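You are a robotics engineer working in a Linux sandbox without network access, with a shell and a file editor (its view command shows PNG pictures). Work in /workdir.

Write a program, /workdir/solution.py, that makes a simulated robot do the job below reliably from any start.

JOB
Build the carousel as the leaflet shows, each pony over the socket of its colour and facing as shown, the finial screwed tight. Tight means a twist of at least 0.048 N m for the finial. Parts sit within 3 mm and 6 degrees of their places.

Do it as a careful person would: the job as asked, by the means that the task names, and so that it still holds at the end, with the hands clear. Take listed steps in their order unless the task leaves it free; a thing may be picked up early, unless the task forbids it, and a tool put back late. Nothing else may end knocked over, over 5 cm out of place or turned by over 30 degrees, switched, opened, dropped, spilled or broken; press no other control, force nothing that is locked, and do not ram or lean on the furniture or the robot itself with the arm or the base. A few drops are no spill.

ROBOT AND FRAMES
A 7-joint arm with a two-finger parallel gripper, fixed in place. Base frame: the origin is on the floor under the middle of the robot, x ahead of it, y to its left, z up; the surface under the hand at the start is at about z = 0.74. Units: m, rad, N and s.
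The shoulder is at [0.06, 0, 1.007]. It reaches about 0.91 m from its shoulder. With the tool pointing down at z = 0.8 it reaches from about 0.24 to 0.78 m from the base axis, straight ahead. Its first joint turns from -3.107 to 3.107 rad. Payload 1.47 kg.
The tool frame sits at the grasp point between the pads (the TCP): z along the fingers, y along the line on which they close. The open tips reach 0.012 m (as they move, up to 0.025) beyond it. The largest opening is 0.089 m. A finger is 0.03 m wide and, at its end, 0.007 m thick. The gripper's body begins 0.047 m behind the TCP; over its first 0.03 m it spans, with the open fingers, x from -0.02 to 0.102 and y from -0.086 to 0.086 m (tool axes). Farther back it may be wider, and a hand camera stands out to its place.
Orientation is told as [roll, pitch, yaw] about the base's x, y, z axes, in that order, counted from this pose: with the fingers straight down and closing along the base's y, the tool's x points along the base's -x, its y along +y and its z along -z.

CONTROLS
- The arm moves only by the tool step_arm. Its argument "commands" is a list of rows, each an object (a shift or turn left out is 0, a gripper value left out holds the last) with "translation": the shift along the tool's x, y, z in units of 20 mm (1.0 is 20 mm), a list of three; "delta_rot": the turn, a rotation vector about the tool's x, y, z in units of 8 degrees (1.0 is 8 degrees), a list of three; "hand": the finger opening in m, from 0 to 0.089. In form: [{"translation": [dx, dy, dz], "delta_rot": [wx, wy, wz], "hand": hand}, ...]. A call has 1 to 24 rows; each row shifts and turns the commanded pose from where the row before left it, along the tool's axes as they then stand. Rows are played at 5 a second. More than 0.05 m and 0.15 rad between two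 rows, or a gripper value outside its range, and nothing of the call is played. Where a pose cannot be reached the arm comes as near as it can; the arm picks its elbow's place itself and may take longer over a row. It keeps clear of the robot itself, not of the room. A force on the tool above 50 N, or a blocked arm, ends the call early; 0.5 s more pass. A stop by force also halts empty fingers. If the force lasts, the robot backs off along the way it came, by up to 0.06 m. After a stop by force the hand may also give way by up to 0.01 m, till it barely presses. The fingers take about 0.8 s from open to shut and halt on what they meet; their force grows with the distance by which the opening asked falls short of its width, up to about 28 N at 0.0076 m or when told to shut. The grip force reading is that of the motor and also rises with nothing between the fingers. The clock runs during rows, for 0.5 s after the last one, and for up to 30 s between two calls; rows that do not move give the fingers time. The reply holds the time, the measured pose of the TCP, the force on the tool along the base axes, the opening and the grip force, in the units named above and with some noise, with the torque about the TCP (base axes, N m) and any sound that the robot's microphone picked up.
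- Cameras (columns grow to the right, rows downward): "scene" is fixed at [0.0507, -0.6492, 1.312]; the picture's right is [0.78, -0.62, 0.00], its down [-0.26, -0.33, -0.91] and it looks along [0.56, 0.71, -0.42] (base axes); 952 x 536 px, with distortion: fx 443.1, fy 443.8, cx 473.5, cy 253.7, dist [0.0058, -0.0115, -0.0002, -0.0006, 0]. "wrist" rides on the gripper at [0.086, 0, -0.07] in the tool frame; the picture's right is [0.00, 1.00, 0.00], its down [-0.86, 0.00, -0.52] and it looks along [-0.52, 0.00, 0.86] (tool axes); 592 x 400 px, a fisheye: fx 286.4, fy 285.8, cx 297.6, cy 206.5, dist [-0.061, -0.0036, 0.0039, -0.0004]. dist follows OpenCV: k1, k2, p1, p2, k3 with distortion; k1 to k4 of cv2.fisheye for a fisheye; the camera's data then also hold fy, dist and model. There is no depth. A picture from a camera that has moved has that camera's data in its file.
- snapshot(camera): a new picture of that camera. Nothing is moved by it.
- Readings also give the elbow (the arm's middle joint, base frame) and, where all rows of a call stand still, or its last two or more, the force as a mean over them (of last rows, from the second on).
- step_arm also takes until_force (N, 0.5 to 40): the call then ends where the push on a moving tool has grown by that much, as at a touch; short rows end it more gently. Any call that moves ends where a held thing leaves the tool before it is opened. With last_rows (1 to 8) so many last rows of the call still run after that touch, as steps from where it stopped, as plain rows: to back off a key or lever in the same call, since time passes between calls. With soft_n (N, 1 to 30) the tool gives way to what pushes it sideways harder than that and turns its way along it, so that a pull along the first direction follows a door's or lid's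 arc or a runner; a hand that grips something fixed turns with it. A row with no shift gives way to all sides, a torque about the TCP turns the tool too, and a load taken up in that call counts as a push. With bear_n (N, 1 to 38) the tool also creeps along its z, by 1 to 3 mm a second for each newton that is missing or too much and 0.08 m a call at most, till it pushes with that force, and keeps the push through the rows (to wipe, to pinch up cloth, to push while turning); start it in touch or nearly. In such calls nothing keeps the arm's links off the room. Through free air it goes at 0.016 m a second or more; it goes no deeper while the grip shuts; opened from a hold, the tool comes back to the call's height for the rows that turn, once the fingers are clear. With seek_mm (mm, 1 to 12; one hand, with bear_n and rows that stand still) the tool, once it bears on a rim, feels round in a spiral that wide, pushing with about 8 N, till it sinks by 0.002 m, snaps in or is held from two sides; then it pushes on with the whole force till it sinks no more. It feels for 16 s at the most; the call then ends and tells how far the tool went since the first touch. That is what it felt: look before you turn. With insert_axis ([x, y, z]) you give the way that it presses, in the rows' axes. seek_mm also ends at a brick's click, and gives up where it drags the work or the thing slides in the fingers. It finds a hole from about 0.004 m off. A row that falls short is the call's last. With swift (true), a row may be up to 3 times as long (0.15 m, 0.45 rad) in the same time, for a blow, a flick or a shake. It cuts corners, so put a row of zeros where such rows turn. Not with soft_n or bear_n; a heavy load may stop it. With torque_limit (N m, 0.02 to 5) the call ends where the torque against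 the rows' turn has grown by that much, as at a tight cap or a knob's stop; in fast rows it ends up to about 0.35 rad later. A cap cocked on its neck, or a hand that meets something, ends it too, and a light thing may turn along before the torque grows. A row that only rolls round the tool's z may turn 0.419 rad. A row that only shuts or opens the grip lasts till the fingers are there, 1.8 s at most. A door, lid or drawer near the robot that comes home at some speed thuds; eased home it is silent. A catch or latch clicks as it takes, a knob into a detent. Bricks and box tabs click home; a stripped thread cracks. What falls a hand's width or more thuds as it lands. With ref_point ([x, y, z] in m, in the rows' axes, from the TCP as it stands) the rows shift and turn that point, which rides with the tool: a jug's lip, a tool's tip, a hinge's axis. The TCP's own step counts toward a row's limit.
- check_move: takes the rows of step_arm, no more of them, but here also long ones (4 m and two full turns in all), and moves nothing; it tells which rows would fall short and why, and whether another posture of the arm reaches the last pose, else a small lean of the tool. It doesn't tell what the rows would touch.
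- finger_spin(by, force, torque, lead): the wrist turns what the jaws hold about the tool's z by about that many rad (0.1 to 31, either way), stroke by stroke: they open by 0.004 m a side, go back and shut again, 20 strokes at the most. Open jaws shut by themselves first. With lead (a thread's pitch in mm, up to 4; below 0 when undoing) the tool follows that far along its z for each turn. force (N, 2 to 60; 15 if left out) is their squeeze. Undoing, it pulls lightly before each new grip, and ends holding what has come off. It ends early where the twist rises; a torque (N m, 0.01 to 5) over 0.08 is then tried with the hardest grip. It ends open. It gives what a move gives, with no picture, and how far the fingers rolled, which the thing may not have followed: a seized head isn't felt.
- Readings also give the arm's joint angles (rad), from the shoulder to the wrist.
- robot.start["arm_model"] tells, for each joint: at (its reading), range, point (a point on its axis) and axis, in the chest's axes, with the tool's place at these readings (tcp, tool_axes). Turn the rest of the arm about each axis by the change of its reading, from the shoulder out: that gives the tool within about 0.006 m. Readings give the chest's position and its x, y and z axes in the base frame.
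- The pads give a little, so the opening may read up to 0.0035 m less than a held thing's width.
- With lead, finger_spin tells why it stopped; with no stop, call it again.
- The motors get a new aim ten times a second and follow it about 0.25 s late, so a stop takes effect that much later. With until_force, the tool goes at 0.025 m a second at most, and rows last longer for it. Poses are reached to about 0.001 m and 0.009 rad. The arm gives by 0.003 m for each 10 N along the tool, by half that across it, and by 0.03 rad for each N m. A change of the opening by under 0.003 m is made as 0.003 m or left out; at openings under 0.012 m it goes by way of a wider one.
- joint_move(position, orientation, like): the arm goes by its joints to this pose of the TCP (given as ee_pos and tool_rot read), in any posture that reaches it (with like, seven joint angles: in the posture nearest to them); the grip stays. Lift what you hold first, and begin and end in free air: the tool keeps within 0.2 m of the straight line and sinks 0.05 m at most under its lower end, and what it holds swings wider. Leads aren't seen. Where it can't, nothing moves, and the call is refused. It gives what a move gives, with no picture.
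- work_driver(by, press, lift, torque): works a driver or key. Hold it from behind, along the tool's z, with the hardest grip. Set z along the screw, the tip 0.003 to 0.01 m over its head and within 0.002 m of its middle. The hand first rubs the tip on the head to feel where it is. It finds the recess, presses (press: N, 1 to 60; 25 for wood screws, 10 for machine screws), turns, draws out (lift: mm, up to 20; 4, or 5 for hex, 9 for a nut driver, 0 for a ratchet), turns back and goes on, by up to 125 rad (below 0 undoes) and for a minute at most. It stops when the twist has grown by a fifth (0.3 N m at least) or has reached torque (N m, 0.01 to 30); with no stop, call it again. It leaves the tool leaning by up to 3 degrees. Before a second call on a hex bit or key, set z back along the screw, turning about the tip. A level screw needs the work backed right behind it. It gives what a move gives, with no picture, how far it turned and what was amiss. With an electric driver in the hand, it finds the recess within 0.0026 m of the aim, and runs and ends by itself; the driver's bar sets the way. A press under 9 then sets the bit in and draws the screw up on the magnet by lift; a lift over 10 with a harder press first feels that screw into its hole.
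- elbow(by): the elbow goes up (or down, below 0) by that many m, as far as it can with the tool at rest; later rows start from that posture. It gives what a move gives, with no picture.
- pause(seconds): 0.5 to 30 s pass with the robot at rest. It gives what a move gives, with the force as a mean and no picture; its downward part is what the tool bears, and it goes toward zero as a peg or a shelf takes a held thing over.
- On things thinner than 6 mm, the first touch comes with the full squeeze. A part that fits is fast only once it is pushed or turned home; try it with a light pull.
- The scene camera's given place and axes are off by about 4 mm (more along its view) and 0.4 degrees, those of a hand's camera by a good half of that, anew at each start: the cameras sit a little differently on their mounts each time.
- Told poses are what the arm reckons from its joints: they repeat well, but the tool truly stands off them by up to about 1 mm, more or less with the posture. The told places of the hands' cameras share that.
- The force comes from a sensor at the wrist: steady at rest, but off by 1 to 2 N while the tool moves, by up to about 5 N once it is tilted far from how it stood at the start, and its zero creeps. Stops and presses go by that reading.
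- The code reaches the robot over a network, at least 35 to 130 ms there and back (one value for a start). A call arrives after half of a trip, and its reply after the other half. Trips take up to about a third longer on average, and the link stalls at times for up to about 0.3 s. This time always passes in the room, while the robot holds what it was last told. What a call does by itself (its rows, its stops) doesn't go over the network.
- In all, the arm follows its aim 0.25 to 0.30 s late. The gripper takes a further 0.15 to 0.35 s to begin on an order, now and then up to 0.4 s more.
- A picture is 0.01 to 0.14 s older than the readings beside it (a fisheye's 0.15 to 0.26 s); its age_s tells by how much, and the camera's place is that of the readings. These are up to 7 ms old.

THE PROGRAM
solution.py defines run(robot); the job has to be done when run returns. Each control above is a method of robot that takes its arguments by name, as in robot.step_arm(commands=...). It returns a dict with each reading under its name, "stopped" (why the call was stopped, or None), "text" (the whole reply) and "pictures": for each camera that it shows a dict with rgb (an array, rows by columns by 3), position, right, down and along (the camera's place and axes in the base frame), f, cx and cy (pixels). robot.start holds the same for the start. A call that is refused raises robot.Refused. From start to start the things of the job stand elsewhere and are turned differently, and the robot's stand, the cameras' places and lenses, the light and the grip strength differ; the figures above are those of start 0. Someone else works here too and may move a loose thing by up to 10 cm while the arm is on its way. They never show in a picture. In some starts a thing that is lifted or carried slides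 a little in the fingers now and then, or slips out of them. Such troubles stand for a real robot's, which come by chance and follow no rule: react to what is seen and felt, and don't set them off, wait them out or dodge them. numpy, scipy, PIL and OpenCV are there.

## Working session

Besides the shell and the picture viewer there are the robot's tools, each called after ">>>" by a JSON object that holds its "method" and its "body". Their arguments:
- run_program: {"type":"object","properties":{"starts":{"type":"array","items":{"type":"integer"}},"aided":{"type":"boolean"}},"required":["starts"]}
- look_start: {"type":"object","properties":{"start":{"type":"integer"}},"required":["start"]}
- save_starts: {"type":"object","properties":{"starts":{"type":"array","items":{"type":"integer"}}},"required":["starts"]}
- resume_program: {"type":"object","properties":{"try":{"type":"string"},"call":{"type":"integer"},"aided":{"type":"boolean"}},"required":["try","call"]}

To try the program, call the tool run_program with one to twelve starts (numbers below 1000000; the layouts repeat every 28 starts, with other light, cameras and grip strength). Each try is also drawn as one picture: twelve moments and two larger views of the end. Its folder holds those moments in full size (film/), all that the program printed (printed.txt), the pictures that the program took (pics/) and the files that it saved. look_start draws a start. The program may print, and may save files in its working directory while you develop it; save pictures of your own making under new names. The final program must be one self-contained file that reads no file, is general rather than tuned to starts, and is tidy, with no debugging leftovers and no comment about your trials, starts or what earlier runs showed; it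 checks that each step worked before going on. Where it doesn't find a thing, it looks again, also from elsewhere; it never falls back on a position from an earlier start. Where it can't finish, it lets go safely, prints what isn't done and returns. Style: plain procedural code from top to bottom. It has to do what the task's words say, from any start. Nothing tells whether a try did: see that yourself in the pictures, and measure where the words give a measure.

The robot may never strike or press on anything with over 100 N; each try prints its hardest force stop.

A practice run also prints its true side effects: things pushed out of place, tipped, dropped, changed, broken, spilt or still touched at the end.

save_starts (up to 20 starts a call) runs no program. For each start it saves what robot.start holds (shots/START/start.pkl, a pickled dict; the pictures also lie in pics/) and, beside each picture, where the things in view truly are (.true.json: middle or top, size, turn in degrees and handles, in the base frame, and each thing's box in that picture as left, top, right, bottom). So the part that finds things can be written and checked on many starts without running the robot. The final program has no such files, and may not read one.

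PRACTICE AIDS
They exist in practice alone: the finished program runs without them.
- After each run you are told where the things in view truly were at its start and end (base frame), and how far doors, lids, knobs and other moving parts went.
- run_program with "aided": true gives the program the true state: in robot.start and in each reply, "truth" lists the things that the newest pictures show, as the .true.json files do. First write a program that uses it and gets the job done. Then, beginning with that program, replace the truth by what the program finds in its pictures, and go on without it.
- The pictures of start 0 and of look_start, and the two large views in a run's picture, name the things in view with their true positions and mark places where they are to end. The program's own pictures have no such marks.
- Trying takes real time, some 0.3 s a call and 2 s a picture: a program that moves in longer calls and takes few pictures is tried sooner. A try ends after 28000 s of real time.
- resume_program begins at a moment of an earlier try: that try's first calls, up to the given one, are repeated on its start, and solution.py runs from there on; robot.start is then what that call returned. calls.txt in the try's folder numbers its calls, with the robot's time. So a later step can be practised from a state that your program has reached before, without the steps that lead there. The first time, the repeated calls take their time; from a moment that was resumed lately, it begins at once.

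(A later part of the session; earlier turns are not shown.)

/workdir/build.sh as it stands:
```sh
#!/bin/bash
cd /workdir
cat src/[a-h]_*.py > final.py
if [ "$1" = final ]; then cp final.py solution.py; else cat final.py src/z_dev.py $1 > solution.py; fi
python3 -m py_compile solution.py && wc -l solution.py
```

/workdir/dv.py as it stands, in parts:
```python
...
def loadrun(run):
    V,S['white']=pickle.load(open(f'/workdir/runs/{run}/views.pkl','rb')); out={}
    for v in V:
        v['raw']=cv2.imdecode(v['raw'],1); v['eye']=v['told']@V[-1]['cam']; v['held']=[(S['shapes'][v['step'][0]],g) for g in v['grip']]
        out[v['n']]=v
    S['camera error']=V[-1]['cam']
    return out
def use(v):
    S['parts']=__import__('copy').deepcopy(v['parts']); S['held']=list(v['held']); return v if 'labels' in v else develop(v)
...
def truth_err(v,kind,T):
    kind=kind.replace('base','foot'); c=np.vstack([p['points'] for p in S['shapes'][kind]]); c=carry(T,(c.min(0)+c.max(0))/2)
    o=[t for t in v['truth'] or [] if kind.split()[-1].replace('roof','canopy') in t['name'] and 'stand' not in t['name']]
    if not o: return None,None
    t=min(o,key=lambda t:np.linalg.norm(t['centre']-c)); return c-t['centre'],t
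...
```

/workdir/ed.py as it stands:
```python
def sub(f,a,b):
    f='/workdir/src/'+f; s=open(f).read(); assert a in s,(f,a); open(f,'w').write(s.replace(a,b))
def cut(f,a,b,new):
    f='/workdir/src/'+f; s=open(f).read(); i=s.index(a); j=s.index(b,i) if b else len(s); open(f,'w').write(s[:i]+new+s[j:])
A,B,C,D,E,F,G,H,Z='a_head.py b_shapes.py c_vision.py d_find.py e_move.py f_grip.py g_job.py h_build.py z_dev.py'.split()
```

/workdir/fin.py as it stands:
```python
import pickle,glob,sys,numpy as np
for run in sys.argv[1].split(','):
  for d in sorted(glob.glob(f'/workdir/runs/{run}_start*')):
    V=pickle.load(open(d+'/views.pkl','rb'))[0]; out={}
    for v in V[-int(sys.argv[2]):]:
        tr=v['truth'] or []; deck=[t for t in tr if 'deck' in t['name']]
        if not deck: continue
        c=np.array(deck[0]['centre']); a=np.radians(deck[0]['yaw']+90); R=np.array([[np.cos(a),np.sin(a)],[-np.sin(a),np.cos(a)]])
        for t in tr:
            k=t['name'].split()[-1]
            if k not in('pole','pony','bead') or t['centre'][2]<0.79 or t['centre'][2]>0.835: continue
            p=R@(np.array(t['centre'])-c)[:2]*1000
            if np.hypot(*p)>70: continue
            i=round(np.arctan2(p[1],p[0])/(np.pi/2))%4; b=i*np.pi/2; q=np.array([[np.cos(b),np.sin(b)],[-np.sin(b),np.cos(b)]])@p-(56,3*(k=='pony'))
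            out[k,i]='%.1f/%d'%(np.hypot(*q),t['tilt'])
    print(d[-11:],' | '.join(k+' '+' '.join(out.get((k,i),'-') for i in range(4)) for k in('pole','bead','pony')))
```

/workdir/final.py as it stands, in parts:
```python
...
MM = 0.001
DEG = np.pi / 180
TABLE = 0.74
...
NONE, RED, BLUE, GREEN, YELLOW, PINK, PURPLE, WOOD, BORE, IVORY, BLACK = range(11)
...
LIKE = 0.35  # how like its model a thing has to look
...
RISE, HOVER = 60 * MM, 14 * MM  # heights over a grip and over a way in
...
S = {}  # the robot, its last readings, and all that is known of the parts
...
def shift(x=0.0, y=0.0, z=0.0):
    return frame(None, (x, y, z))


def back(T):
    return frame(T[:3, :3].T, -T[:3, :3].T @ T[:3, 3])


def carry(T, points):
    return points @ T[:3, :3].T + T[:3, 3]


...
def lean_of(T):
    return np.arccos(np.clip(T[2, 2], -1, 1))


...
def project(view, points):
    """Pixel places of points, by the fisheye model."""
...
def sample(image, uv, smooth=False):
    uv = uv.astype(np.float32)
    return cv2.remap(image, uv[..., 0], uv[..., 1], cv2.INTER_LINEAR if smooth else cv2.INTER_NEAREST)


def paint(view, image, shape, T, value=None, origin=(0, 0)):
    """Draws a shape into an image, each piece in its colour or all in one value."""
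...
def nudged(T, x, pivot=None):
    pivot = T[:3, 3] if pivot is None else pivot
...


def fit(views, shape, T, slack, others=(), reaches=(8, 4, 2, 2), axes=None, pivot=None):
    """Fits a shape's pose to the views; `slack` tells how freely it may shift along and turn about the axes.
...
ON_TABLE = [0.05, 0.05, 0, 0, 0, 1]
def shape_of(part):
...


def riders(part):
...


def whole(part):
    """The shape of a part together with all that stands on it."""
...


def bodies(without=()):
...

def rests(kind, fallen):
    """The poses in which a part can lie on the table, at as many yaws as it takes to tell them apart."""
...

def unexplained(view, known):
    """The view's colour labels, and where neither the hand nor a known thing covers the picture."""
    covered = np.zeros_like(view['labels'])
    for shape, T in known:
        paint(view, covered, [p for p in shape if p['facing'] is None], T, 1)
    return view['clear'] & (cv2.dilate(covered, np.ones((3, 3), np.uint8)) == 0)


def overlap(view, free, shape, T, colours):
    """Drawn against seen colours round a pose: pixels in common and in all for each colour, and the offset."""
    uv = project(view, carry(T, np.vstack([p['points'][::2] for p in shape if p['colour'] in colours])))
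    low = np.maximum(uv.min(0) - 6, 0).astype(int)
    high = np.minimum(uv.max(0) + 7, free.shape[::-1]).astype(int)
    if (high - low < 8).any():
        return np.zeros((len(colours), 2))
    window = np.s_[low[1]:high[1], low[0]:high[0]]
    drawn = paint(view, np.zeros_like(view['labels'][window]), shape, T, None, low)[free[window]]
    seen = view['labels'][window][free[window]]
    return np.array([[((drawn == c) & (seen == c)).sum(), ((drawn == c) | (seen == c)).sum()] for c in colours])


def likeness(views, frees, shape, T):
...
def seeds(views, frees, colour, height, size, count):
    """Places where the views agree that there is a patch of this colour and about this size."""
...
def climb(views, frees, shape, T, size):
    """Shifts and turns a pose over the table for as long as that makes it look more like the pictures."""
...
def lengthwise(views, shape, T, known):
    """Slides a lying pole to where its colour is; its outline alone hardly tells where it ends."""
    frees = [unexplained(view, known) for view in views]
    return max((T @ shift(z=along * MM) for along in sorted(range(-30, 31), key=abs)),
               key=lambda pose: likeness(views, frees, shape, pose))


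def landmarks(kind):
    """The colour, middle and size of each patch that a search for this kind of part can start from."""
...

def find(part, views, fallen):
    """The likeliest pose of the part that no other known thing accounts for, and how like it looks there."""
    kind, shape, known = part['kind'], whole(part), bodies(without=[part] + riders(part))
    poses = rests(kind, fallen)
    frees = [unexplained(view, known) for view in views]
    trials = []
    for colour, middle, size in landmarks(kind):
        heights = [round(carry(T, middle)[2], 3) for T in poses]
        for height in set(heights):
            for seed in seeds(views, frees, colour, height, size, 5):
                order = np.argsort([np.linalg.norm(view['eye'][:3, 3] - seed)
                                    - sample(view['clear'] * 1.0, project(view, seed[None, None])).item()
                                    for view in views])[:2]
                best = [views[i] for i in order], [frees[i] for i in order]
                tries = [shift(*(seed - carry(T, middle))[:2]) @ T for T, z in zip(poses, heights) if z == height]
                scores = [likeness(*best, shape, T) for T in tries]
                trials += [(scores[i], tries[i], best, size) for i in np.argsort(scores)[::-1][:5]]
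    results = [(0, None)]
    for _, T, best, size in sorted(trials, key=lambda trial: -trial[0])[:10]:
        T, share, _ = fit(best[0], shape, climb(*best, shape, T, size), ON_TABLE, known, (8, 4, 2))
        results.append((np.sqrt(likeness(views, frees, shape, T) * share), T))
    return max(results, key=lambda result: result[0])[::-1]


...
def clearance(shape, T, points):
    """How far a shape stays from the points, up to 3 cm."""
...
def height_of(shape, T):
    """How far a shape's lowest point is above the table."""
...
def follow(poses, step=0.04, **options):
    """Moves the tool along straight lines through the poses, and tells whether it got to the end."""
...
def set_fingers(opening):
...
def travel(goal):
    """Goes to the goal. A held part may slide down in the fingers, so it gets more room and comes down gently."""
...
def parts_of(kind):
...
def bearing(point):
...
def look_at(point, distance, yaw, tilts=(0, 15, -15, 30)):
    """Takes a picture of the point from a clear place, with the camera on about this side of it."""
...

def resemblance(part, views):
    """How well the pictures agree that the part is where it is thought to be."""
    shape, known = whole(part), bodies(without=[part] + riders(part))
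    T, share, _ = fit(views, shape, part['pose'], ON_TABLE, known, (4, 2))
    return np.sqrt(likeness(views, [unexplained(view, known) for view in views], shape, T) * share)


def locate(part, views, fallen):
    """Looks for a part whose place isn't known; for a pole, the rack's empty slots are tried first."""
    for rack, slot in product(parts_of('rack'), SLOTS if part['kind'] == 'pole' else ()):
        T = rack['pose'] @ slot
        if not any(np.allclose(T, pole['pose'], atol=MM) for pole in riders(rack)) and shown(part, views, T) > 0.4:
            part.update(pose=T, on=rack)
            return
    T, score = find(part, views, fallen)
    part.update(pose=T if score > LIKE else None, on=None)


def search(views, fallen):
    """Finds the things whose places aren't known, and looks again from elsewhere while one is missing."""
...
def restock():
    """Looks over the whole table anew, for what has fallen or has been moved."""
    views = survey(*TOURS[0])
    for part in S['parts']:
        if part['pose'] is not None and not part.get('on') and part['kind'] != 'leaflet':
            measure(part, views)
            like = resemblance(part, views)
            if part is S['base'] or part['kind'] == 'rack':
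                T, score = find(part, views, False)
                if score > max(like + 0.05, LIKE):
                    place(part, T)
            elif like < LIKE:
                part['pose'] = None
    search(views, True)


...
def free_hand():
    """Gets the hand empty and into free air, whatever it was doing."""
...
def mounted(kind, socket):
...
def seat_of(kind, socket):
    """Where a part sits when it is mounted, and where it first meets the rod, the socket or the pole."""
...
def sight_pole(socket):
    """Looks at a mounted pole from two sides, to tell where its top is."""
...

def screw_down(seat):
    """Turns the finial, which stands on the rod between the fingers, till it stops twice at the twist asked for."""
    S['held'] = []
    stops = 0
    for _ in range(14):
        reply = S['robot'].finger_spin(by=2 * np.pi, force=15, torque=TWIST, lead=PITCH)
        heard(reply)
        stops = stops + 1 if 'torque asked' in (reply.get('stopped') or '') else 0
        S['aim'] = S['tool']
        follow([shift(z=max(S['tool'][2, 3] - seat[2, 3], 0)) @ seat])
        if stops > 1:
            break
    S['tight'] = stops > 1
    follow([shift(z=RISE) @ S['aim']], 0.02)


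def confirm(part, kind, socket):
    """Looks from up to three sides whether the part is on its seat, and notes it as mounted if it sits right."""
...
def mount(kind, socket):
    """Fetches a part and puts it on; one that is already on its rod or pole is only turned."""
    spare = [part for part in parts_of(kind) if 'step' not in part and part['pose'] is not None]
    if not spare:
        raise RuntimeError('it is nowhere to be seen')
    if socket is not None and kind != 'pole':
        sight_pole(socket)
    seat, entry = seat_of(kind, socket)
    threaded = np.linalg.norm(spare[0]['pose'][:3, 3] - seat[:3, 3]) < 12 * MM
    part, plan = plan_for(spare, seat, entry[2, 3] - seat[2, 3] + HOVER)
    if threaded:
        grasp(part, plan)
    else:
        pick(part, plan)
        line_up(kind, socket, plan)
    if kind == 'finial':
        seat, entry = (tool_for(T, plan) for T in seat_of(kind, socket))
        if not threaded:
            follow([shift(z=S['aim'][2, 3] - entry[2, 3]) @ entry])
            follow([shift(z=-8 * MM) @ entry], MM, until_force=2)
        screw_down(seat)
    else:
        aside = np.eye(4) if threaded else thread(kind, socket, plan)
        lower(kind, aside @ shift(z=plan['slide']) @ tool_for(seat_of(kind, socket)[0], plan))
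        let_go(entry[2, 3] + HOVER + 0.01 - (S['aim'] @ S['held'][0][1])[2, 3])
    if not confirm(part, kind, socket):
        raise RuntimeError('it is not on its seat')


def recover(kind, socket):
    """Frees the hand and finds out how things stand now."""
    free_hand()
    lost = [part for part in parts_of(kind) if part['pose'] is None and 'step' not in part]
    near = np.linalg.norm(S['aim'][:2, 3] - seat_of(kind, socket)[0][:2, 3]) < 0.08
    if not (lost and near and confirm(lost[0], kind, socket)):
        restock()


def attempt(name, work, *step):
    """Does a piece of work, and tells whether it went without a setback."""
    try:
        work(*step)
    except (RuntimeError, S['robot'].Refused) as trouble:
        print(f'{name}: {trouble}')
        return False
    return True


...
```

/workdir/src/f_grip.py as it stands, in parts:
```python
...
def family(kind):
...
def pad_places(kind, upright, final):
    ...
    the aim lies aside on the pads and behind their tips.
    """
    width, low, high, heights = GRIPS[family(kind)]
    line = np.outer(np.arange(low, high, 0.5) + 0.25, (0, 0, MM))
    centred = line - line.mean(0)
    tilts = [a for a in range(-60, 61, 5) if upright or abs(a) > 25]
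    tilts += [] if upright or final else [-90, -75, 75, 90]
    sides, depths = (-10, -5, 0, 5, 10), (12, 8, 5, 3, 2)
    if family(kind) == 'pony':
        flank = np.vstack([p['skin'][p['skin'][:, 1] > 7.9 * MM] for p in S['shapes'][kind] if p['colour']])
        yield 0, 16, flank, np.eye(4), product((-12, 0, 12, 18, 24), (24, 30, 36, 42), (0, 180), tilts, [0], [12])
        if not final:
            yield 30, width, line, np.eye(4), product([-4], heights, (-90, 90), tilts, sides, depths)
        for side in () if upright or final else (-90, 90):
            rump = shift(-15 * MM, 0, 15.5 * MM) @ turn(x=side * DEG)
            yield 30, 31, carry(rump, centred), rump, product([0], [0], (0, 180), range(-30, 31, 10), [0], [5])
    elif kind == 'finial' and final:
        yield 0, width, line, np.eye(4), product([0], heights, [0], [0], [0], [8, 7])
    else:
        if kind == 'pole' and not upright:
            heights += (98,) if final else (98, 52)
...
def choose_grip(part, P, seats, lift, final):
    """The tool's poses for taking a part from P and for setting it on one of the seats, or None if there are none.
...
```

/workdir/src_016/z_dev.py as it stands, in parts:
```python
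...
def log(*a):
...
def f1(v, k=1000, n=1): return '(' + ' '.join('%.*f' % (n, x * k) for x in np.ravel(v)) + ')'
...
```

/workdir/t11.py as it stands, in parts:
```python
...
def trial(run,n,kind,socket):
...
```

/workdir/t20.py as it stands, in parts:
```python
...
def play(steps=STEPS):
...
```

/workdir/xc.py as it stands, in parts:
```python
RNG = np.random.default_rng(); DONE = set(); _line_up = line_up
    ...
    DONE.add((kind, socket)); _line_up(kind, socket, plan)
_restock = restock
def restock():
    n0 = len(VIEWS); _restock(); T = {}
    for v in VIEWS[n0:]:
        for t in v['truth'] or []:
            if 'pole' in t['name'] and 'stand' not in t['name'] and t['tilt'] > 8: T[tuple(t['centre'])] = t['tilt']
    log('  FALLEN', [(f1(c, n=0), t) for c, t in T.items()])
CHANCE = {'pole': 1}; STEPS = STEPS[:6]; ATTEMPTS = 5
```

```bash
cd /workdir && python3 - <<'E'
from ed import *
sub(H,"def screw_down(seat):","""def straighten(socket):
    \"\"\"Takes a pole by its top and sets it upright, if its pony has left it leaning in the socket's play.\"\"\"
    pole = mounted('pole', socket)
    for _ in range(3):
        sight_pole(socket)
        seat = seat_of('pole', socket)[0]
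        plan = lean_of(pole['pose']) > 1.8 * DEG and choose_grip(pole, pole['pose'], [seat], RISE, True)
        if not plan:
            return
        set_fingers(plan['open'])
        travel(shift(z=RISE) @ plan['take'])
        if follow([plan['take']], 5 * MM, until_force=4):
            set_fingers(0)
            follow([seat @ back(pole['pose']) @ plan['take']], MM)
            set_fingers(plan['open'])
        follow([shift(z=RISE) @ S['aim']], 0.02)


def screw_down(seat):""")
sub(H,"""    if not confirm(part, kind, socket):
        raise""","""    if family(kind) == 'pony':
        part['pose'] = seat_of(kind, socket)[0]
        straighten(socket)
    if not confirm(part, kind, socket):
        raise""")
cut(H,"def recover(kind, socket):","def attempt(","""def recover(kind, socket):
    \"\"\"Frees the hand and finds out how things stand now; a missing part may be on its seat after all.\"\"\"
    def on_its_seat():
        lost = [part for part in parts_of(kind) if part['pose'] is None and 'step' not in part]
        return lost and confirm(lost[0], kind, socket)

    free_hand()
    if np.linalg.norm(S['aim'][:2, 3] - seat_of(kind, socket)[0][:2, 3]) > 0.08:
        restock()
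        on_its_seat()
    elif not on_its_seat():
        restock()


""")
E
for d in runs/016_start*; do awk '/^STEP/{s=$2} / hold /&&s~/yellow|pink/{print s,$3,$4,$6,$7,$8,$(NF-7),$(NF-6),$(NF-5),$(NF-4),$(NF-3),$NF} / step [0-9]+ 3 /&&s~/yellow|pink/{print "   stop",$2,$3,$4,$12}' $d/log.txt | tail -7 | cut -c1-100; done | head -44
```

```text
pink 0.62/0.65 118 (-1.7 0.6 -1.8) 16.0 err(0.6 -0.0 1.8) tilt -0
   stop step 6 3 3.5)
yellow 0.80/0.80 125 (1.2 -0.1 -0.1) 16.0 err(0.8 -0.8 -0.7) tilt 0
   stop step 23 3 6.0)
yellow 0.55/0.55 108 (1.3 -0.2 1.9) 16.0 err(0.1 1.7 -2.0) tilt -1
pink 0.66/0.66 121 (0.1 -0.5 1.2) 16.1 err(0.5 -0.0 -1.2) tilt -0
yellow 0.64/0.81 115 (-4.2 0.6 2.8) 16.1 err(1.3 -1.8 -0.4) tilt -0
   stop step 6 3 1.2)
   stop step 23 3 6.0)
pink 0.60/0.60 154 (0.7 0.9 0.9) 54.1 err(-1.1 -0.0 0.1) tilt 0
   stop step 23 3 7.4)
pink 0.83/0.83 93 (2.2 -0.2 1.1) 16.0 err(-1.0 0.0 0.9) tilt -0
   stop step 6 3 2.3)
yellow 0.84/0.84 116 (-1.9 0.1 -1.4) 16.0 err(0.6 -0.3 1.6) tilt -0
   stop step 6 3 3.3)
pink 0.71/0.74 104 (-1.4 -0.2 -2.4) 16.0 err(0.7 0.7 2.1) tilt 0
   stop step 6 3 3.6)
yellow 0.77/0.80 151 (0.9 -0.2 -0.2) 16.0 err(0.0 0.2 0.2) tilt 0
   stop step 23 3 6.6)
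yellow 0.76/0.76 109 (-1.3 0.5 -1.1) 16.0 err(-0.6 0.9 1.6) tilt 0
   stop step 6 3 3.2)
pink 0.67/0.67 111 (-0.3 0.6 -1.2) 16.0 err(0.7 0.1 0.7) tilt -0
   stop step 24 3 7.4)
pink 0.77/0.79 110 (-1.9 0.1 -1.5) 16.0 err(0.3 -0.6 0.6) tilt -0
   stop step 6 3 2.5)
yellow 0.84/0.85 107 (1.8 0.1 1.2) 16.0 err(-0.6 0.2 1.4) tilt -0
   stop step 6 3 3.9)
pink 0.68/0.70 109 (1.7 -0.0 0.9) 16.0 err(0.1 -0.4 -0.0) tilt 0
   stop step 6 3 1.9)
yellow 0.90/0.93 132 (1.2 0.6 -1.1) 16.0 err(0.5 0.4 1.6) tilt -0
   stop step 23 3 7.8)
yellow 0.76/0.76 106 (-2.5 0.2 -2.3) 16.0 err(0.3 0.8 1.4) tilt 1
   stop step 6 3 4.4)
```

```bash
cd /workdir && python3 - <<'E'
s=open('xc.py').read()
s=s[:s.index("_restock = restock")]+'''
_restock = restock
def restock():
    n0 = len(VIEWS); _restock(); T = {}
    for v in VIEWS[n0:]:
        for t in v['truth'] or []:
            if 8 < t['tilt'] and 'leaflet' not in t['name'] and t['centre'][2] < 0.79: T[tuple(t['centre'])] = t['name'][-4:], t['tilt']
    log('  FALLEN', [(f1(c, n=0), t) for c, t in T.items()])
CHANCE = {'ring': 0.8, 'deck': 0.4, 'bead': 0.6, 'pony': 0.6, 'column': 0.7, 'roof': 0.7, 'finial': 0.7}
_lower = lower
def lower(kind, goal):
    if family(kind) == 'pony' and RNG.random() < 0.5:
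        a = RNG.uniform(0, 7); goal = shift(0.003 * np.cos(a), 0.003 * np.sin(a)) @ goal; log('  SAB aside')
    _lower(kind, goal)
'''
open('xd.py','w').write(s)
E
./build.sh xd.py
```

```text
1655 solution.py
```

>>> {"method": "run_program", "body": {"starts": [26,27,1,3], "aided": true}}

```text
start 26: the program ran to its end; ended at 2659 s after 1560 calls; force stops 0; side effects: carousel green on the floor; picture: runs/019_start26/film.png
truly, at the start (base frame, m): carousel foot middle [0.417, 0.39, 0.84], turned -40.0 degrees; bearing ring middle [0.203, 0.479, 0.744], turned -16.0 degrees; carousel deck middle [0.333, 0.612, 0.757], turned 111.0 degrees; carousel pole middle [0.595, 0.404, 0.797], turned -44.0 degrees; short bead middle [0.568, 0.123, 0.746], turned 145.0 degrees; wooden pony middle [0.553, 0.193, 0.768], turned -100.0 degrees; carousel pole middle [0.626, 0.374, 0.797], turned -44.0 degrees; long bead middle [0.313, 0.296, 0.754], turned -168.0 degrees; wooden pony middle [0.393, 0.179, 0.768], turned -140.0 degrees; carousel pole middle [0.658, 0.343, 0.797], turned -44.0 degrees; short bead middle [0.539, 0.519, 0.746], turned 31.0 degrees; wooden pony middle [0.233, 0.359, 0.768], turned -144.0 degrees; carousel pole middle [0.69, 0.313, 0.797], turned -44.0 degrees; long bead middle [0.748, 0.227, 0.754], turned -101.0 degrees; wooden pony middle [0.541, 0.05, 0.768], turned -157.0 degrees; striped column middle [0.158, 0.583, 0.781], turned 55.0 degrees
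truly, at the end (base frame, m): carousel foot middle [0.415, 0.389, 0.84], turned -40.0 degrees; carousel deck middle [0.415, 0.39, 0.783], turned -91.0 degrees; carousel pole middle [0.416, 0.446, 0.827], turned -138.0 degrees; wooden pony middle [0.418, 0.334, 0.813], turned 0.0 degrees; carousel pole middle [0.472, 0.389, 0.827], turned 57.0 degrees; long bead middle [0.472, 0.389, 0.801], turned 43.0 degrees; wooden pony middle [-0.577, -1.322, 0.008], turned -28.0 degrees; carousel pole middle [0.415, 0.334, 0.827], turned -1.0 degrees; short bead middle [0.416, 0.446, 0.793], turned 26.0 degrees; wooden pony middle [0.233, 0.359, 0.768], turned -144.0 degrees; carousel pole middle [0.358, 0.391, 0.827], turned -97.0 degrees; long bead middle [0.359, 0.391, 0.801], turned 52.0 degrees; wooden pony middle [0.358, 0.388, 0.829], turned -91.0 degrees; striped column middle [0.158, 0.583, 0.781], turned 55.0 degrees; striped canopy middle [0.094, 0.702, 0.765], turned 141.0 degrees; finial middle [0.114, 0.441, 0.754], turned -96.0 degrees
ring: dropped on purpose
deck: dropped on purpose
long bead: dropped on purpose
long bead: it has slid in the fingers
short bead: dropped on purpose
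short bead: the fingers missed it
short bead: it is not where it was
green pony: dropped on purpose
green pony: it is nowhere to be seen
green pony: it is nowhere to be seen
green pony: it is nowhere to be seen
green pony: it is nowhere to be seen
green pony: it is nowhere to be seen
green pony: it is nowhere to be seen
green pony: it is nowhere to be seen
green pony: it is nowhere to be seen
green pony: it is nowhere to be seen
Not mounted: green pony, yellow pony, column, roof, finial

start 27: the program ran to its end; ended at 3616 s after 1844 calls; force stops 0; side effects: none; picture: runs/019_start27/film.png
truly, at the start (base frame, m): carousel foot middle [0.504, 0.046, 0.84], turned -87.0 degrees; bearing ring middle [0.33, 0.195, 0.744], turned -96.0 degrees; carousel deck middle [0.558, 0.294, 0.757], turned 169.0 degrees; carousel pole middle [0.612, -0.151, 0.797], turned -76.0 degrees; short bead middle [0.37, -0.061, 0.746], turned -57.0 degrees; wooden pony middle [0.532, -0.124, 0.768], turned -91.0 degrees; carousel pole middle [0.623, -0.194, 0.797], turned -76.0 degrees; long bead middle [0.33, -0.246, 0.754], turned -22.0 degrees; wooden pony middle [0.524, -0.334, 0.768], turned -100.0 degrees; carousel pole middle [0.634, -0.236, 0.797], turned -76.0 degrees; short bead middle [0.715, 0.026, 0.746], turned 58.0 degrees; wooden pony middle [0.355, 0.039, 0.768], turned -162.0 degrees; carousel pole middle [0.644, -0.279, 0.797], turned -76.0 degrees; long bead middle [0.428, -0.17, 0.754], turned 53.0 degrees; wooden pony middle [0.391, -0.1, 0.768], turned 0.0 degrees; striped column middle [0.595, 0.519, 0.781], turned 32.0 degrees
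truly, at the end (base frame, m): carousel foot middle [0.504, 0.047, 0.84], turned -89.0 degrees; carousel deck middle [0.504, 0.047, 0.783], turned 51.0 degrees; carousel pole middle [0.468, 0.005, 0.827], turned -29.0 degrees; wooden pony middle [0.458, 0.081, 0.829], turned -130.0 degrees; wooden pony middle [0.471, 0.003, 0.813], turned -40.0 degrees; wooden pony middle [0.55, 0.014, 0.829], turned 49.0 degrees; striped column middle [0.504, 0.047, 0.841], turned -75.0 degrees; striped canopy middle [0.503, 0.047, 0.908], turned 20.0 degrees; finial middle [0.504, 0.047, 0.948], turned -155.0 degrees; leaflet middle [0.854, -0.006, 0.873], turned -88.0 degrees; pole stand middle [0.628, -0.215, 0.752], turned -76.0 degrees
ring: dropped on purpose
long bead: dropped on purpose
long bead: it has slid in the fingers
short bead: dropped on purpose
short bead: the fingers missed it
short bead: the fingers missed it
short bead: the fingers missed it
short bead: it is not where it was
short bead: dropped on purpose
short bead: the fingers missed it
short bead: it is not where it was
purple pony: dropped on purpose
purple pony: it is not on its seat
pink pony: dropped on purpose
green pony: dropped on purpose
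yellow pony: dropped on purpose
column: dropped on purpose
roof: dropped on purpose
finial: dropped on purpose
The carousel is built and the finial is tight.

start 1: the program ran to its end; ended at 2076 s after 1232 calls; force stops 0; side effects: carousel purple on the floor; picture: runs/019_start1/film.png
truly, at the start (base frame, m): carousel foot middle [0.385, 0.35, 0.84], turned -114.0 degrees; bearing ring middle [0.239, 0.235, 0.744], turned -159.0 degrees; carousel deck middle [0.315, 0.597, 0.757], turned -137.0 degrees; carousel pole middle [0.665, 0.348, 0.797], turned -76.0 degrees; short bead middle [0.487, 0.121, 0.746], turned -7.0 degrees; wooden pony middle [0.539, 0.074, 0.768], turned -130.0 degrees; carousel pole middle [0.676, 0.306, 0.797], turned -76.0 degrees; long bead middle [0.528, 0.46, 0.754], turned 72.0 degrees; wooden pony middle [0.461, 0.174, 0.768], turned -165.0 degrees; carousel pole middle [0.686, 0.263, 0.797], turned -76.0 degrees; short bead middle [0.633, 0.032, 0.746], turned -143.0 degrees; wooden pony middle [0.367, 0.122, 0.768], turned 123.0 degrees; carousel pole middle [0.697, 0.22, 0.797], turned -76.0 degrees; long bead middle [0.557, 0.029, 0.754], turned -68.0 degrees; wooden pony middle [0.581, -0.063, 0.768], turned -110.0 degrees; striped column middle [0.184, 0.678, 0.781], turned 157.0 degrees
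truly, at the end (base frame, m): carousel foot middle [0.385, 0.351, 0.84], turned -114.0 degrees; carousel deck middle [0.386, 0.351, 0.783], turned -106.0 degrees; carousel pole middle [0.401, 0.405, 0.827], turned 177.0 degrees; short bead middle [0.401, 0.405, 0.793], turned -115.0 degrees; wooden pony middle [0.539, 0.074, 0.768], turned -130.0 degrees; carousel pole middle [0.439, 0.335, 0.827], turned 30.0 degrees; long bead middle [0.44, 0.335, 0.801], turned 48.0 degrees; wooden pony middle [0.46, 0.175, 0.768], turned -166.0 degrees; carousel pole middle [0.37, 0.297, 0.827], turned -5.0 degrees; short bead middle [0.37, 0.297, 0.793], turned -16.0 degrees; wooden pony middle [0.367, 0.122, 0.768], turned 123.0 degrees; carousel pole middle [0.332, 0.367, 0.827], turned -140.0 degrees; long bead middle [0.331, 0.367, 0.801], turned 68.0 degrees; striped column middle [0.184, 0.678, 0.781], turned 157.0 degrees; striped canopy middle [0.092, 0.487, 0.765], turned 48.0 degrees; finial middle [0.197, 0.406, 0.754], turned 80.0 degrees
ring: dropped on purpose
short bead: dropped on purpose
short bead: dropped on purpose
short bead: it had to be pushed into the open
purple pony: dropped on purpose
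purple pony: it is nowhere to be seen
purple pony: it is nowhere to be seen
purple pony: it is nowhere to be seen
purple pony: it is nowhere to be seen
purple pony: it is nowhere to be seen
purple pony: it is nowhere to be seen
purple pony: it is nowhere to be seen
purple pony: it is nowhere to be seen
purple pony: it is nowhere to be seen
Not mounted: purple pony, pink pony, green pony, yellow pony, column, roof, finial

start 3: the program ran to its end; ended at 2413 s after 1346 calls; force stops 0; side effects: none; picture: runs/019_start3/film.png
truly, at the start (base frame, m): carousel foot middle [0.469, 0.335, 0.84], turned -49.0 degrees; bearing ring middle [0.32, 0.4, 0.744], turned -174.0 degrees; carousel deck middle [0.394, 0.572, 0.757], turned -35.0 degrees; carousel pole middle [0.629, 0.229, 0.797], turned -32.0 degrees; short bead middle [0.809, 0.22, 0.746], turned -136.0 degrees; wooden pony middle [0.871, 0.133, 0.768], turned 101.0 degrees; carousel pole middle [0.666, 0.205, 0.797], turned -32.0 degrees; long bead middle [0.618, 0.294, 0.754], turned -121.0 degrees; wooden pony middle [0.759, 0.061, 0.768], turned 172.0 degrees; carousel pole middle [0.703, 0.182, 0.797], turned -32.0 degrees; short bead middle [0.708, 0.367, 0.746], turned -79.0 degrees; wooden pony middle [0.574, 0.038, 0.768], turned 51.0 degrees; carousel pole middle [0.74, 0.158, 0.797], turned -32.0 degrees; long bead middle [0.562, 0.154, 0.754], turned -75.0 degrees; wooden pony middle [0.378, 0.203, 0.768], turned -105.0 degrees; striped column middle [0.205, 0.666, 0.781], turned -162.0 degrees
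truly, at the end (base frame, m): carousel foot middle [0.468, 0.333, 0.84], turned -50.0 degrees; carousel deck middle [0.468, 0.334, 0.783], turned -97.0 degrees; carousel pole middle [0.412, 0.341, 0.827], turned -19.0 degrees; short bead middle [0.461, 0.278, 0.793], turned -19.0 degrees; wooden pony middle [0.645, 0.204, 0.773], turned -132.0 degrees; carousel pole middle [0.461, 0.278, 0.827], turned 51.0 degrees; long bead middle [0.412, 0.341, 0.801], turned 110.0 degrees; wooden pony middle [0.759, 0.061, 0.768], turned 172.0 degrees; carousel pole middle [0.523, 0.326, 0.827], turned -17.0 degrees; short bead middle [0.475, 0.389, 0.793], turned -75.0 degrees; wooden pony middle [0.574, 0.038, 0.768], turned 51.0 degrees; carousel pole middle [0.475, 0.389, 0.827], turned -110.0 degrees; long bead middle [0.523, 0.326, 0.801], turned 149.0 degrees; wooden pony middle [0.411, 0.338, 0.829], turned -98.0 degrees; striped column middle [0.205, 0.666, 0.781], turned -162.0 degrees; striped canopy middle [0.101, 0.517, 0.765], turned -50.0 degrees
ring: dropped on purpose
long bead: dropped on purpose
long bead: dropped on purpose
short bead: dropped on purpose
short bead: the fingers missed it
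short bead: the fingers missed it
short bead: the fingers missed it
short bead: the fingers missed it
short bead: the fingers missed it
short bead: it is not where it was
pink pony: dropped on purpose
pink pony: it is not where it was
pink pony: it is not where it was
pink pony: it is nowhere to be seen
pink pony: it is not where it was
pink pony: it is not where it was
pink pony: it is not where it was
pink pony: it is not where it was
pink pony: it is not where it was
pink pony: it is not where it was
Not mounted: pink pony, green pony, yellow pony, column, roof, finial
```

```bash
cd /workdir && for r in 019_start26 019_start1; do grep -n -B9 -A3 "pony dropped" runs/$r/log.txt | grep -v "measure base\| pole " | cut -c1-170; echo; done; grep -n -A12 "pink pony dropped" runs/019_start3/log.txt | sed 's/search .*| \(.*\)/search \1/' | cut -c1-170;  grep -h -B3 "missed it" runs/019*/log.txt | grep "plan tilt\|measure" | cut -c1-130
```

```text
200-  #870 confirm 0.94 115 d (-0.1 0.1 -0.5) yaw 0.1 err(-0.6 -0.0 0.1) tilt 0/0.1 dyaw -1
201-STEP green pony 2 #870 t=1596 real=1203
204-  plan tilt -5 slide 0 org (-21 -0 51) j7 (2.9 -0.7) 1.0s
205-  #884 measure green pony True 0.74 152 d (-0.2 -0.3 0.0) -0.2 err(-0.5 -0.1 0.3) tilt 0/0.0 dyaw 0
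206-  DROP at (395 181 908)
207-  #891 SOUND heard: thud, thud
208:!!! #891 green pony dropped on purpose
209-STEP green pony 2 #891 t=1629 real=1223
210-  #944 search ~base 0.58 | base 0.59(414 389 740)0 | ~roof 0.75 | ~rack 0.95 | rack 0.95(640 358 740)0 | ~column 0.63 | ~yellow 0.76 | ~finial 0.83 | green p 0.00 | g
211-  FALLEN [('(-577 -1322 8)', ('pony', 90))]

130-  #549 confirm 0.81 27 d (0.4 0.1 -1.1) yaw -0.0 err(-0.3 0.7 -1.5) tilt 180/0.0
131-STEP purple pony 0 #549 t=1012 real=810
134-  plan tilt -10 slide 0 org (-17 0 53) j7 (1.5 2.6) 1.4s
135-  #566 measure purple pony True 0.72 147 d (-0.7 -0.1 0.0) -0.2 err(-0.3 0.1 0.0) tilt 0/0.0 dyaw -0
136-  DROP at (581 -47 976)
137-  #573 SOUND heard: thud
138:!!! #573 purple pony dropped on purpose
139-STEP purple pony 0 #573 t=1059 real=840
140-  #574 SOUND heard: thud, thud
141-  #626 search ~base 0.56 | base 0.55(386 352 740)0 | ~roof 0.82 | ~rack 0.93 | rack 0.93(681 285 740)0 | ~column 0.70 | ~pink p 0.90 | ~green  0.88 | ~yellow 0.84 | ~

225:!!! #924 pink pony dropped on purpose
226-STEP pink pony 1 #924 t=1741 real=1348
227-  #949 search pink po 0.56(657 211 740)0
228-  FALLEN [('(645 204 773)', ('pony', 90))]
229-STEP pink pony 1 #949 t=1774 real=1375
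230-  #958 measure base True 0.88 426 d (-0.2 0.3 0.0) 0.1 err(-1.1 1.6 0.4) tilt 0/0.0
231-  #958 pole 0.59 err(-0.9 0.8 -0.2) tilt 0/0.4
232-  plan tilt -5 slide 0 org (-20 0 57) j7 (2.5 0.6) 0.7s
233-  #965 measure pink pony False 0.37 123 d (3.0 5.6 0.0) 1.2 err(13.6 10.4 -5.0) tilt 90/0.0 dyaw 4
234-!!! #965 pink pony it is not where it was
235-STEP pink pony 1 #965 t=1813 real=1397
236-  #990 search pink po 0.55(657 211 740)0
237-  FALLEN [('(645 204 773)', ('pony', 90))]
  plan tilt -0 slide 30 org (0 0 27) j7 (-0.1 0.1) 3.5s
  #652 measure short bead True 0.45 42 d (0.5 1.5 -0.0) 0.0 err(-1.0 -1.0 -3.0) tilt 90/0.0
  stageplan tilt 0 slide 0 org (0 -6 18) j7 (-1.0 -0.1) 1.5s
  #546 measure short bead True 0.56 39 d (1.5 1.4 0.0) 13.6 err(-0.1 3.3 3.3) tilt 0/90.0
  stageplan tilt -0 slide 0 org (0 6 18) j7 (-1.3 0.1) 1.6s
  #593 measure short bead True 0.54 39 d (0.7 3.0 0.0) -20.3 err(-1.2 3.6 3.3) tilt 0/90.0
  stageplan tilt -0 slide 0 org (0 -6 18) j7 (-1.5 0.0) 1.4s
  #640 measure short bead True 0.56 39 d (1.2 1.2 0.0) 13.1 err(-1.5 3.6 3.3) tilt 0/90.0
  plan tilt -0 slide 30 org (0 0 27) j7 (-0.1 -1.0) 3.2s
  #822 measure short bead True 0.54 41 d (-1.7 -2.4 -0.0) 0.0 err(-2.2 0.6 -3.0) tilt 90/0.0
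  stageplan tilt 0 slide 0 org (0 6 18) j7 (-1.0 0.2) 2.2s
  #543 measure short bead True 0.46 39 d (0.6 3.5 0.0) 2.7 
  stageplan tilt -0 slide 0 org (0 6 18) j7 (-1.2 0.1) 2.2s
  #587 measure short bead True 0.49 39 d (0.0 3.2 0.0) -0.6 err(-1.2 3.0 3.3) tilt 180/90.0
  stageplan tilt -0 slide 0 org (-0 6 18) j7 (-1.3 -0.1) 1.9s
  stageplan tilt -0 slide 0 org (-0 6 18) j7 (-1.3 0.4) 1.9s
  #631 measure short bead True 0.51 39 d (-0.7 3.4 0.0) 6.8 err(-2.0 2.6 3.3) tilt 180/90.0
  stageplan tilt -0 slide 0 org (0 6 18) j7 (-1.5 0.2) 2.8s
  #675 measure short bead True 0.62 39 d (-2.1 3.5 0.0) 17.4 
  stageplan tilt 0 slide 0 org (0 6 18) j7 (1.4 0.0) 2.0s
  #720 measure short bead True 0.50 40 d (0.8 0.9 0.0) -60.6 
```

```bash
cd /workdir && grep -B14 -A5 "not on its seat" runs/019_start27/log.txt | grep -v "measure base" | cut -c1-130; for r in 26 27 3; do awk '/^STEP/{if(o)print o; o=""; p=0} / step [0-9]+ 3 /{p=1} /SAB/{o=o" SAB"} p&&/ pole [01]/{o=o" "$NF"("$3")"} p&&/plan tilt/&&o{o=o" GRIP"} /step [0-9]+ 4 /{o=o" STOP"} p&&/confirm/&&/dyaw/{o=o" yaw"$(NF-7)}' runs/019_start$r/log.txt | grep yaw; done; python3 fin.py 019 14; grep -h -A2 " rake" runs/019*/log.txt | cut -c1-120
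```

```text
  plan tilt -5 slide 0 org (-21 0 51) j7 (2.7 -0.7) 0.4s
  #1012 measure purple pony True 0.70 125 d (-2.7 -2.0 0.0) -5.0 err(-3.8 2.8 -5.0) tilt 159/0.0 dyaw 4
  #1023 hold 0.40/0.40 108 d (-1.0 -0.3 -0.7) (0.0 -1.0 0.0) w 16.0 err(0.9 2.0 -4.1) tilt 158/1.0 dyaw -1
  SAB aside
  #1026 step 11 8 at (562 25 899) e (-0.6 -2.5 44.8) F (2.0 -0.4 0.4) w 16.0  stopped in row 4: the force on
  #1036 pole 0.96 err(-0.7 0.6 0.1) tilt 0/0.2
  #1040 confirm 0.03 121 d (-0.1 0.1 1.6) yaw -90.8 err(-112.4 -23.0 83.3) tilt 90/0.0 dyaw 69
  #1044 confirm 0.06 122 d (-0.2 -0.1 1.9) yaw -22.8 err(-112.2 -20.2 83.6) tilt 90/0.0 dyaw 137
  #1048 confirm 0.07 120 d (0.0 0.1 1.3) yaw -160.6 err(8.5 129.0 63.0) tilt 0/0.0 dyaw -23
!!! #1048 purple pony it is not on its seat
STEP purple pony 0 #1048 t=1989 real=1466
  #1052 confirm 0.02 120 d (-0.0 0.0 0.4) yaw -90.3 err(-112.5 -23.2 82.1) tilt 90/0.0 dyaw 69
  #1056 confirm 0.05 123 d (-0.1 -0.0 0.5) yaw -22.6 err(-112.1 -20.1 82.2) tilt 90/0.0 dyaw 137
 SAB 2/1.6(0.40) yaw-0.9
 0/0.8(0.45) yaw0.1
 SAB 1/1.2(0.48) yaw-1.9
 0/0.5(0.66) 0/0.4(0.68) SAB 4/3.4(0.44) GRIP 0/0.4(0.53) yaw-3.0
 SAB 2/2.1(0.74) GRIP 1/0.4(0.59) yaw-1.5
 SAB 3/2.6(0.82) GRIP 1/0.5(0.76) yaw-1.4
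 SAB 2/1.8(0.38) GRIP 0/0.1(0.35) yaw-1.6
/019_start1 pole 1.0/0 0.5/0 0.6/0 0.6/0 | bead 0.6/0 0.5/180 1.3/0 0.6/0 | pony - - - -
019_start26 pole 1.0/0 0.0/0 1.0/2 1.0/0 | bead 1.0/0 0.0/180 0.0/180 1.0/0 | pony - - 1.0/0 1.0/0
019_start27 pole 0.9/0 1.7/0 0.6/0 0.6/0 | bead 0.9/0 1.7/0 0.6/0 0.9/0 | pony 1.2/0 1.4/0 0.6/0 0.6/0
/019_start3 pole 1.3/0 0.6/0 0.5/0 0.5/0 | bead 1.3/180 0.6/180 0.5/0 0.5/0 | pony - - 1.1/0 -
  #490 rake short bead True (481 157 749) (524 140 830)
!!! #490 short bead it had to be pushed into the open
STEP short bead 3 #490 t=912 real=730
```

```bash
cd /workdir && python3 - <<'E'
from ed import *
cut(D,"def unexplained(view, known):","def overlap(","""def top_of(p, T):
    return carry(T, p['points'])[:, 2].max() - TABLE


def unexplained(view, known, level):
    \"\"\"Where the picture is covered neither by the hand nor by a known thing that rises above this level.\"\"\"
    covered = np.zeros_like(view['labels'])
    for shape, T in known:
        paint(view, covered, [p for p in shape if p['facing'] is None and top_of(p, T) > level + 2 * MM], T, 1)
    return view['clear'] & (cv2.dilate(covered, np.ones((3, 3), np.uint8)) == 0)


""")
sub(D,"""    frees = [unexplained(view, known) for view in views]
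    return max((T @""","""    frees = [unexplained(view, known, height_of(shape, T)) for view in views]
    return max((T @""")
cut(D,"def find(part, views, fallen):",None,"""def find_among(poses, part, views, known, ledge=None):
    \"\"\"The best match for the part in one of these rest poses, anywhere on the table or on the ledge, and its score.\"\"\"
    shape, level = whole(part), top_of(*ledge) if ledge else 0
    poses = [shift(z=level) @ T for T in poses]
    frees = [unexplained(view, known, level) for view in views]
    trials = []
    for colour, middle, size in landmarks(part['kind']):
        heights = [round(carry(T, middle)[2], 3) for T in poses]
        for seed in chain(*(seeds(views, frees, colour, height, size, 5) for height in set(heights))):
            if ledge and clearance(ledge[:1], ledge[1], np.array([[*seed[:2], TABLE + level - MM]])) > 0:
                continue
            order = np.argsort([np.linalg.norm(view['eye'][:3, 3] - seed)
                                - sample(view['clear'] * 1.0, project(view, seed[None, None])).item()
                                for view in views])[:2]
            best = [views[i] for i in order], [frees[i] for i in order]
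            tries = [shift(*(seed - carry(T, middle))[:2]) @ T for T, z in zip(poses, heights) if abs(z - seed[2]) < 1e-4]
            scores = [likeness(*best, shape, T) for T in tries]
            trials += [(scores[i], tries[i], best, size) for i in np.argsort(scores)[::-1][:5]]
    results = [(None, 0)]
    for _, T, best, size in sorted(trials, key=lambda trial: -trial[0])[:10]:
        T, share, _ = fit(best[0], shape, climb(*best, shape, T, size), ON_TABLE, known, (8, 4, 2))
        results.append((T, np.sqrt(likeness(views, frees, shape, T) * share)))
    return max(results, key=lambda result: result[1])


def find(part, views, fallen):
    \"\"\"The likeliest pose of the part that no other known thing accounts for, and how like it looks there.

    A small part that has fallen may also lie on the rack or on the deck.
    \"\"\"
    known, poses = bodies(without=[part] + riders(part)), rests(part['kind'], fallen)
    ledges = [(p, T) for shape, T in known for p in shape if p['colour'] == WOOD and p['radius'] > 0.06]
    small = fallen and max(p['radius'] for p in shape_of(part)) < 0.06
    return max((find_among(poses, part, views, known, ledge) for ledge in [None] + ledges * bool(small)),
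               key=lambda result: result[1])
""")
sub(D,"""        for seed in chain(*(seeds(views, frees, colour, height, size, 5) for height in set(heights))):
""","""        for height, seed in [(z, seed) for z in set(heights) for seed in seeds(views, frees, colour, z, size, 5)]:
""")
sub(D,"if abs(z - seed[2]) < 1e-4]","if z == height]")
sub(G,"[unexplained(view, known) for view in views], shape, T) * share)","frees, shape, T) * share)")
sub(G,"    return np.sqrt(likeness(views, frees","    frees = [unexplained(view, known, height_of(shape, T)) for view in views]\n    return np.sqrt(likeness(views, frees")
sub(G,"""    T, score = find(part, views, fallen)
    part.update(pose=T if score > LIKE else None, on=None)
""","""    T, score = find(part, views, fallen)
    part.update(pose=T if score > LIKE else None, on=None)
    if fallen and score > LIKE:
        attempt('looking closer', look_closer, part)
""")
sub(G,"def locate(part, views, fallen):","""def look_closer(part):
    \"\"\"Tells from three sides which way up a part lies, since that is easily mistaken from afar.\"\"\"
    middle = carry(part['pose'], shape_of(part)[0]['centre'])
    views = [look_at(middle, 0.2, bearing(middle) + yaw * DEG, (-15, 0, 15)) for yaw in (130, 0, -130)]
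    T, score = find(part, views, True)
    part['pose'] = T if score > LIKE else None


def locate(part, views, fallen):""")
E
grep -n "unexplained" src/*.py | cut -c1-150; cat > t26.py <<'E'
exec(open('dv.py').read())
import itertools
runs=sorted(d.split('/')[-1] for r in sys.argv[2].split(',') for d in glob.glob(f'runs/{r}_start*'))[int(sys.argv[1])::2]
for run in runs:
    V=loadrun(run); seen=set()
    for key,g in itertools.groupby(V.values(),lambda v:abs(v['tool'][2,3]-1.06)<0.002 and v['step']):
        g=list(g)
        if not key or len(g)<5: continue
        g=[use(v) for v in g[:7]]; S['held']=[]
        for part in S['parts']:
            if part['pose'] is None and 'step' not in part:
                t0=time.time(); T,score=find(part,g,True); known=bodies()
                T0,s0=find_among(rests(part['kind'],True),part,g,known)
                if T is None: continue
                k=(part['kind'],tuple(T[:3,3].round(2)))
                if k in seen: break
                seen.add(k); e=[truth_err(v,part['kind'],T) for v in g]; e=min((x for x in e if x[0] is not None),key=lambda x:np.linalg.norm(x[0]),default=None)
                if score>s0 or not e or np.linalg.norm(e[0])>0.004: print(run,g[0]['n'],part['kind'],'%.2f (table %.2f)'%(score,s0),e and (f1(e[0],n=0),e[1]['tilt']),'%.0f'%(lean_of(T)/DEG),'%.0fs'%(time.time()-t0),flush=True)
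                else: print('ok')
                break
E
(python3 t26.py 0 018,019 > /tmp/a0.txt 2>&1 &); timeout 570 python3 t26.py 1 018,019 > /tmp/a1.txt 2>&1; cat /tmp/a0.txt /tmp/a1.txt | grep -c ok;  cat /tmp/a0.txt /tmp/a1.txt | grep -v ok; pgrep -f t26
```

```text
src/d_find.py:45:def unexplained(view, known, level):
src/d_find.py:109:    frees = [unexplained(view, known, height_of(shape, T)) for view in views]
src/d_find.py:131:    frees = [unexplained(view, known, level) for view in views]
src/g_job.py:77:    frees = [unexplained(view, known, height_of(shape, T)) for view in views]
0
Traceback (most recent call last):
  File "/workdir/t26.py", line 7, in <module>
    g=list(g)
ValueError: The truth value of an array with more than one element is ambiguous. Use a.any() or a.all()
Traceback (most recent call last):
  File "/workdir/t26.py", line 7, in <module>
    g=list(g)
ValueError: The truth value of an array with more than one element is ambiguous. Use a.any() or a.all()
```

```bash
cd /workdir && sed -i "s/lambda v:abs(v\['tool'\]\[2,3\]-1.06)<0.002 and v\['step'\])/lambda v:bool(abs(v['tool'][2,3]-1.06)<0.002) and v['step'])/" t26.py; (python3 t26.py 0 018,019 > /tmp/a0.txt 2>&1 &); timeout 570 python3 t26.py 1 018,019 > /tmp/a1.txt 2>&1; sleep 3; cat /tmp/a0.txt /tmp/a1.txt | grep -c ok;  cat /tmp/a0.txt /tmp/a1.txt | grep -v ok; pgrep -f t26
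```

```text
29
018_start18 137 pole 0.61 (table 0.61) ('(-10 9 -0)', 90) 90 1s
018_start18 200 pole 0.55 (table 0.55) ('(1 0 -7)', 98) 90 1s
018_start20 169 pole 0.23 (table 0.10) ('(8 -5 -29)', 1) 90 1s
018_start24 168 pole 0.54 (table 0.54) ('(2 -1 -16)', 109) 90 1s
019_start1 77 ring 0.77 (table 0.77) None 0 1s
019_start1 577 purple pony 0.14 (table 0.14) ('(-219 -593 -0)', 0) 0 2s
019_start1 709 purple pony 0.12 (table 0.12) ('(-223 -590 -0)', 0) 72 2s
019_start1 841 purple pony 0.15 (table 0.15) ('(-215 -584 0)', 0) 0 2s
019_start1 973 purple pony 0.14 (table 0.14) ('(-212 -576 -0)', 0) 0 2s
019_start27 436 short bead 0.88 (table 0.88) ('(-2 1 3)', 0) 90 1s
019_start27 739 short bead 0.88 (table 0.88) ('(-2 0 3)', 0) 90 1s
019_start27 979 purple pony 0.40 (table 0.40) ('(-1 4 -5)', 159) 0 2s
018_start19 220 pole 0.40 (table 0.40) ('(23 39 -53)', 0) 90 1s
018_start19 284 pole 0.40 (table 0.40) ('(24 6 -53)', 0) 90 1s
018_start19 349 pole 0.62 (table 0.62) ('(1 -1 -18)', 83) 90 1s
018_start23 132 pole 0.30 (table 0.17) ('(21 17 -29)', 4) 90 1s
018_start25 267 pole 0.31 (table 0.31) ('(22 5 -53)', 0) 90 1s
019_start26 498 short bead 0.80 (table 0.80) ('(-2 -3 3)', 180) 90 1s
019_start3 510 short bead 0.84 (table 0.84) None 90 1s
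019_start3 929 pink pony 0.81 (table 0.56) ('(-1 1 -1)', 90) 90 2s
7041
```

```bash
cd /workdir && pkill -f t26; python3 - <<'E'
from ed import *
cut(G,"def resemblance(part, views):","def locate(","""def resemblance(part, views, T):
    \"\"\"How well the pictures agree that the part is at T.\"\"\"
    shape, known = whole(part), bodies(without=[part] + riders(part))
    T, share, _ = fit(views, shape, T, ON_TABLE, known, (4, 2))
    frees = [unexplained(view, known, height_of(shape, T)) for view in views]
    return np.sqrt(likeness(views, frees, shape, T) * share)


def propped(pole, views):
    \"\"\"The best pose for a fallen pole that leans on something instead of lying flat, and how like it looks there.\"\"\"
    shape, known, P = shape_of(pole), bodies(without=[pole]), pole['pose']
    middle, hinge = carry(P, shape[0]['centre']), np.cross((0, 0, 1), P[:3, 2])
    starts = [nudged(P, np.array([0, 0, rise * MM, *hinge * tilt * DEG]), middle)
              for rise, tilt in product((8, 20), (-18, -6, 6, 18))]
    fits = [fit(views, shape, T, [0.01] * 3 + [0.2] * 3, known, (14, 8, 4, 2, 2)) for T in starts]
    T = lengthwise(views, shape, max(fits, key=lambda found: found[1])[0], known)
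    return T, resemblance(pole, views, T)


def look_closer(part):
    \"\"\"Tells from three sides how a fallen part lies, since that is easily mistaken from afar.\"\"\"
    middle = carry(part['pose'], shape_of(part)[0]['centre'])
    views = [look_at(middle, 0.2, bearing(middle) + yaw * DEG, (-15, 0, 15)) for yaw in (130, 0, -130)]
    T, score = find(part, views, True)
    if part['kind'] == 'pole':
        T, score = max((T, score), propped(part, views), key=lambda result: result[1] + 0.08 * (result[0] is T))
    part['pose'] = T if score > LIKE else None


""")
sub(G,"like = resemblance(part, views)","like = resemblance(part, views, part['pose'])")
E
cat > t27.py <<'E'
exec(open('dv.py').read())
for run,n,kind in [('019_start27',546,'short bead'),('019_start26',652,'short bead'),('019_start3',543,'short bead'),('019_start27',822,'short bead'),('019_start27',1012,'purple pony')]:
    V=loadrun(run); v=use(V[n]); part=min((p for p in S['parts'] if p['kind']==kind and 'step' not in p and p['pose'] is not None),key=lambda p:np.linalg.norm(p['pose'][:3,3]-v['tool'][:3,3]))
    T,s=find(part,[v],True); e,t=truth_err(v,kind,T); print(run,n,'%.2f'%s,'%.0f'%(lean_of(T)/DEG),t and (f1(e),t['tilt']))
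for run,n in [('018_start19',349),('018_start24',168),('018_start18',200),('018_start18',137),('018_start23',132)]:
    V=loadrun(run); g=[use(V[k]) for k in V if n<=k<n+24][:7]; part=[p for p in S['parts'] if p['kind']=='pole' and p['pose'] is None and 'step' not in p][0]
    T,s=find(part,g,True); part['pose']=T; g.sort(key=lambda v:np.linalg.norm(v['eye'][:3,3]-T[:3,3])); T2,s2=propped(part,g[:3]); e,t=truth_err(g[0],'pole',T2)
    print(run,n,'%.2f %.2f'%(resemblance(part,g[:3],T),s2),'%.0f'%(lean_of(T2)/DEG),t and (f1(e),t['tilt']))
E
python3 t27.py
```

```text
019_start27 546 0.94 0 ('(-0.7 1.4 -0.0)', 0)
019_start26 652 0.95 90 ('(0.9 0.6 0.3)', 90)
019_start3 543 0.95 0 None
019_start27 822 0.92 90 ('(-0.1 0.7 0.3)', 90)
019_start27 1012 0.75 0 ('(-3.8 2.8 -5.0)', 159)
018_start19 349 0.61 0.79 80 ('(-1.0 -0.2 -2.1)', 83)
018_start24 168 0.54 0.60 113 ('(-0.5 -0.4 -2.2)', 109)
018_start18 200 0.54 0.67 88 ('(-2.1 -1.4 1.3)', 98)
018_start18 137 0.61 0.72 100 ('(-0.8 2.5 -7.5)', 90)
018_start23 132 0.30 0.33 101 ('(19.9 -20.1 -20.3)', 0)
```

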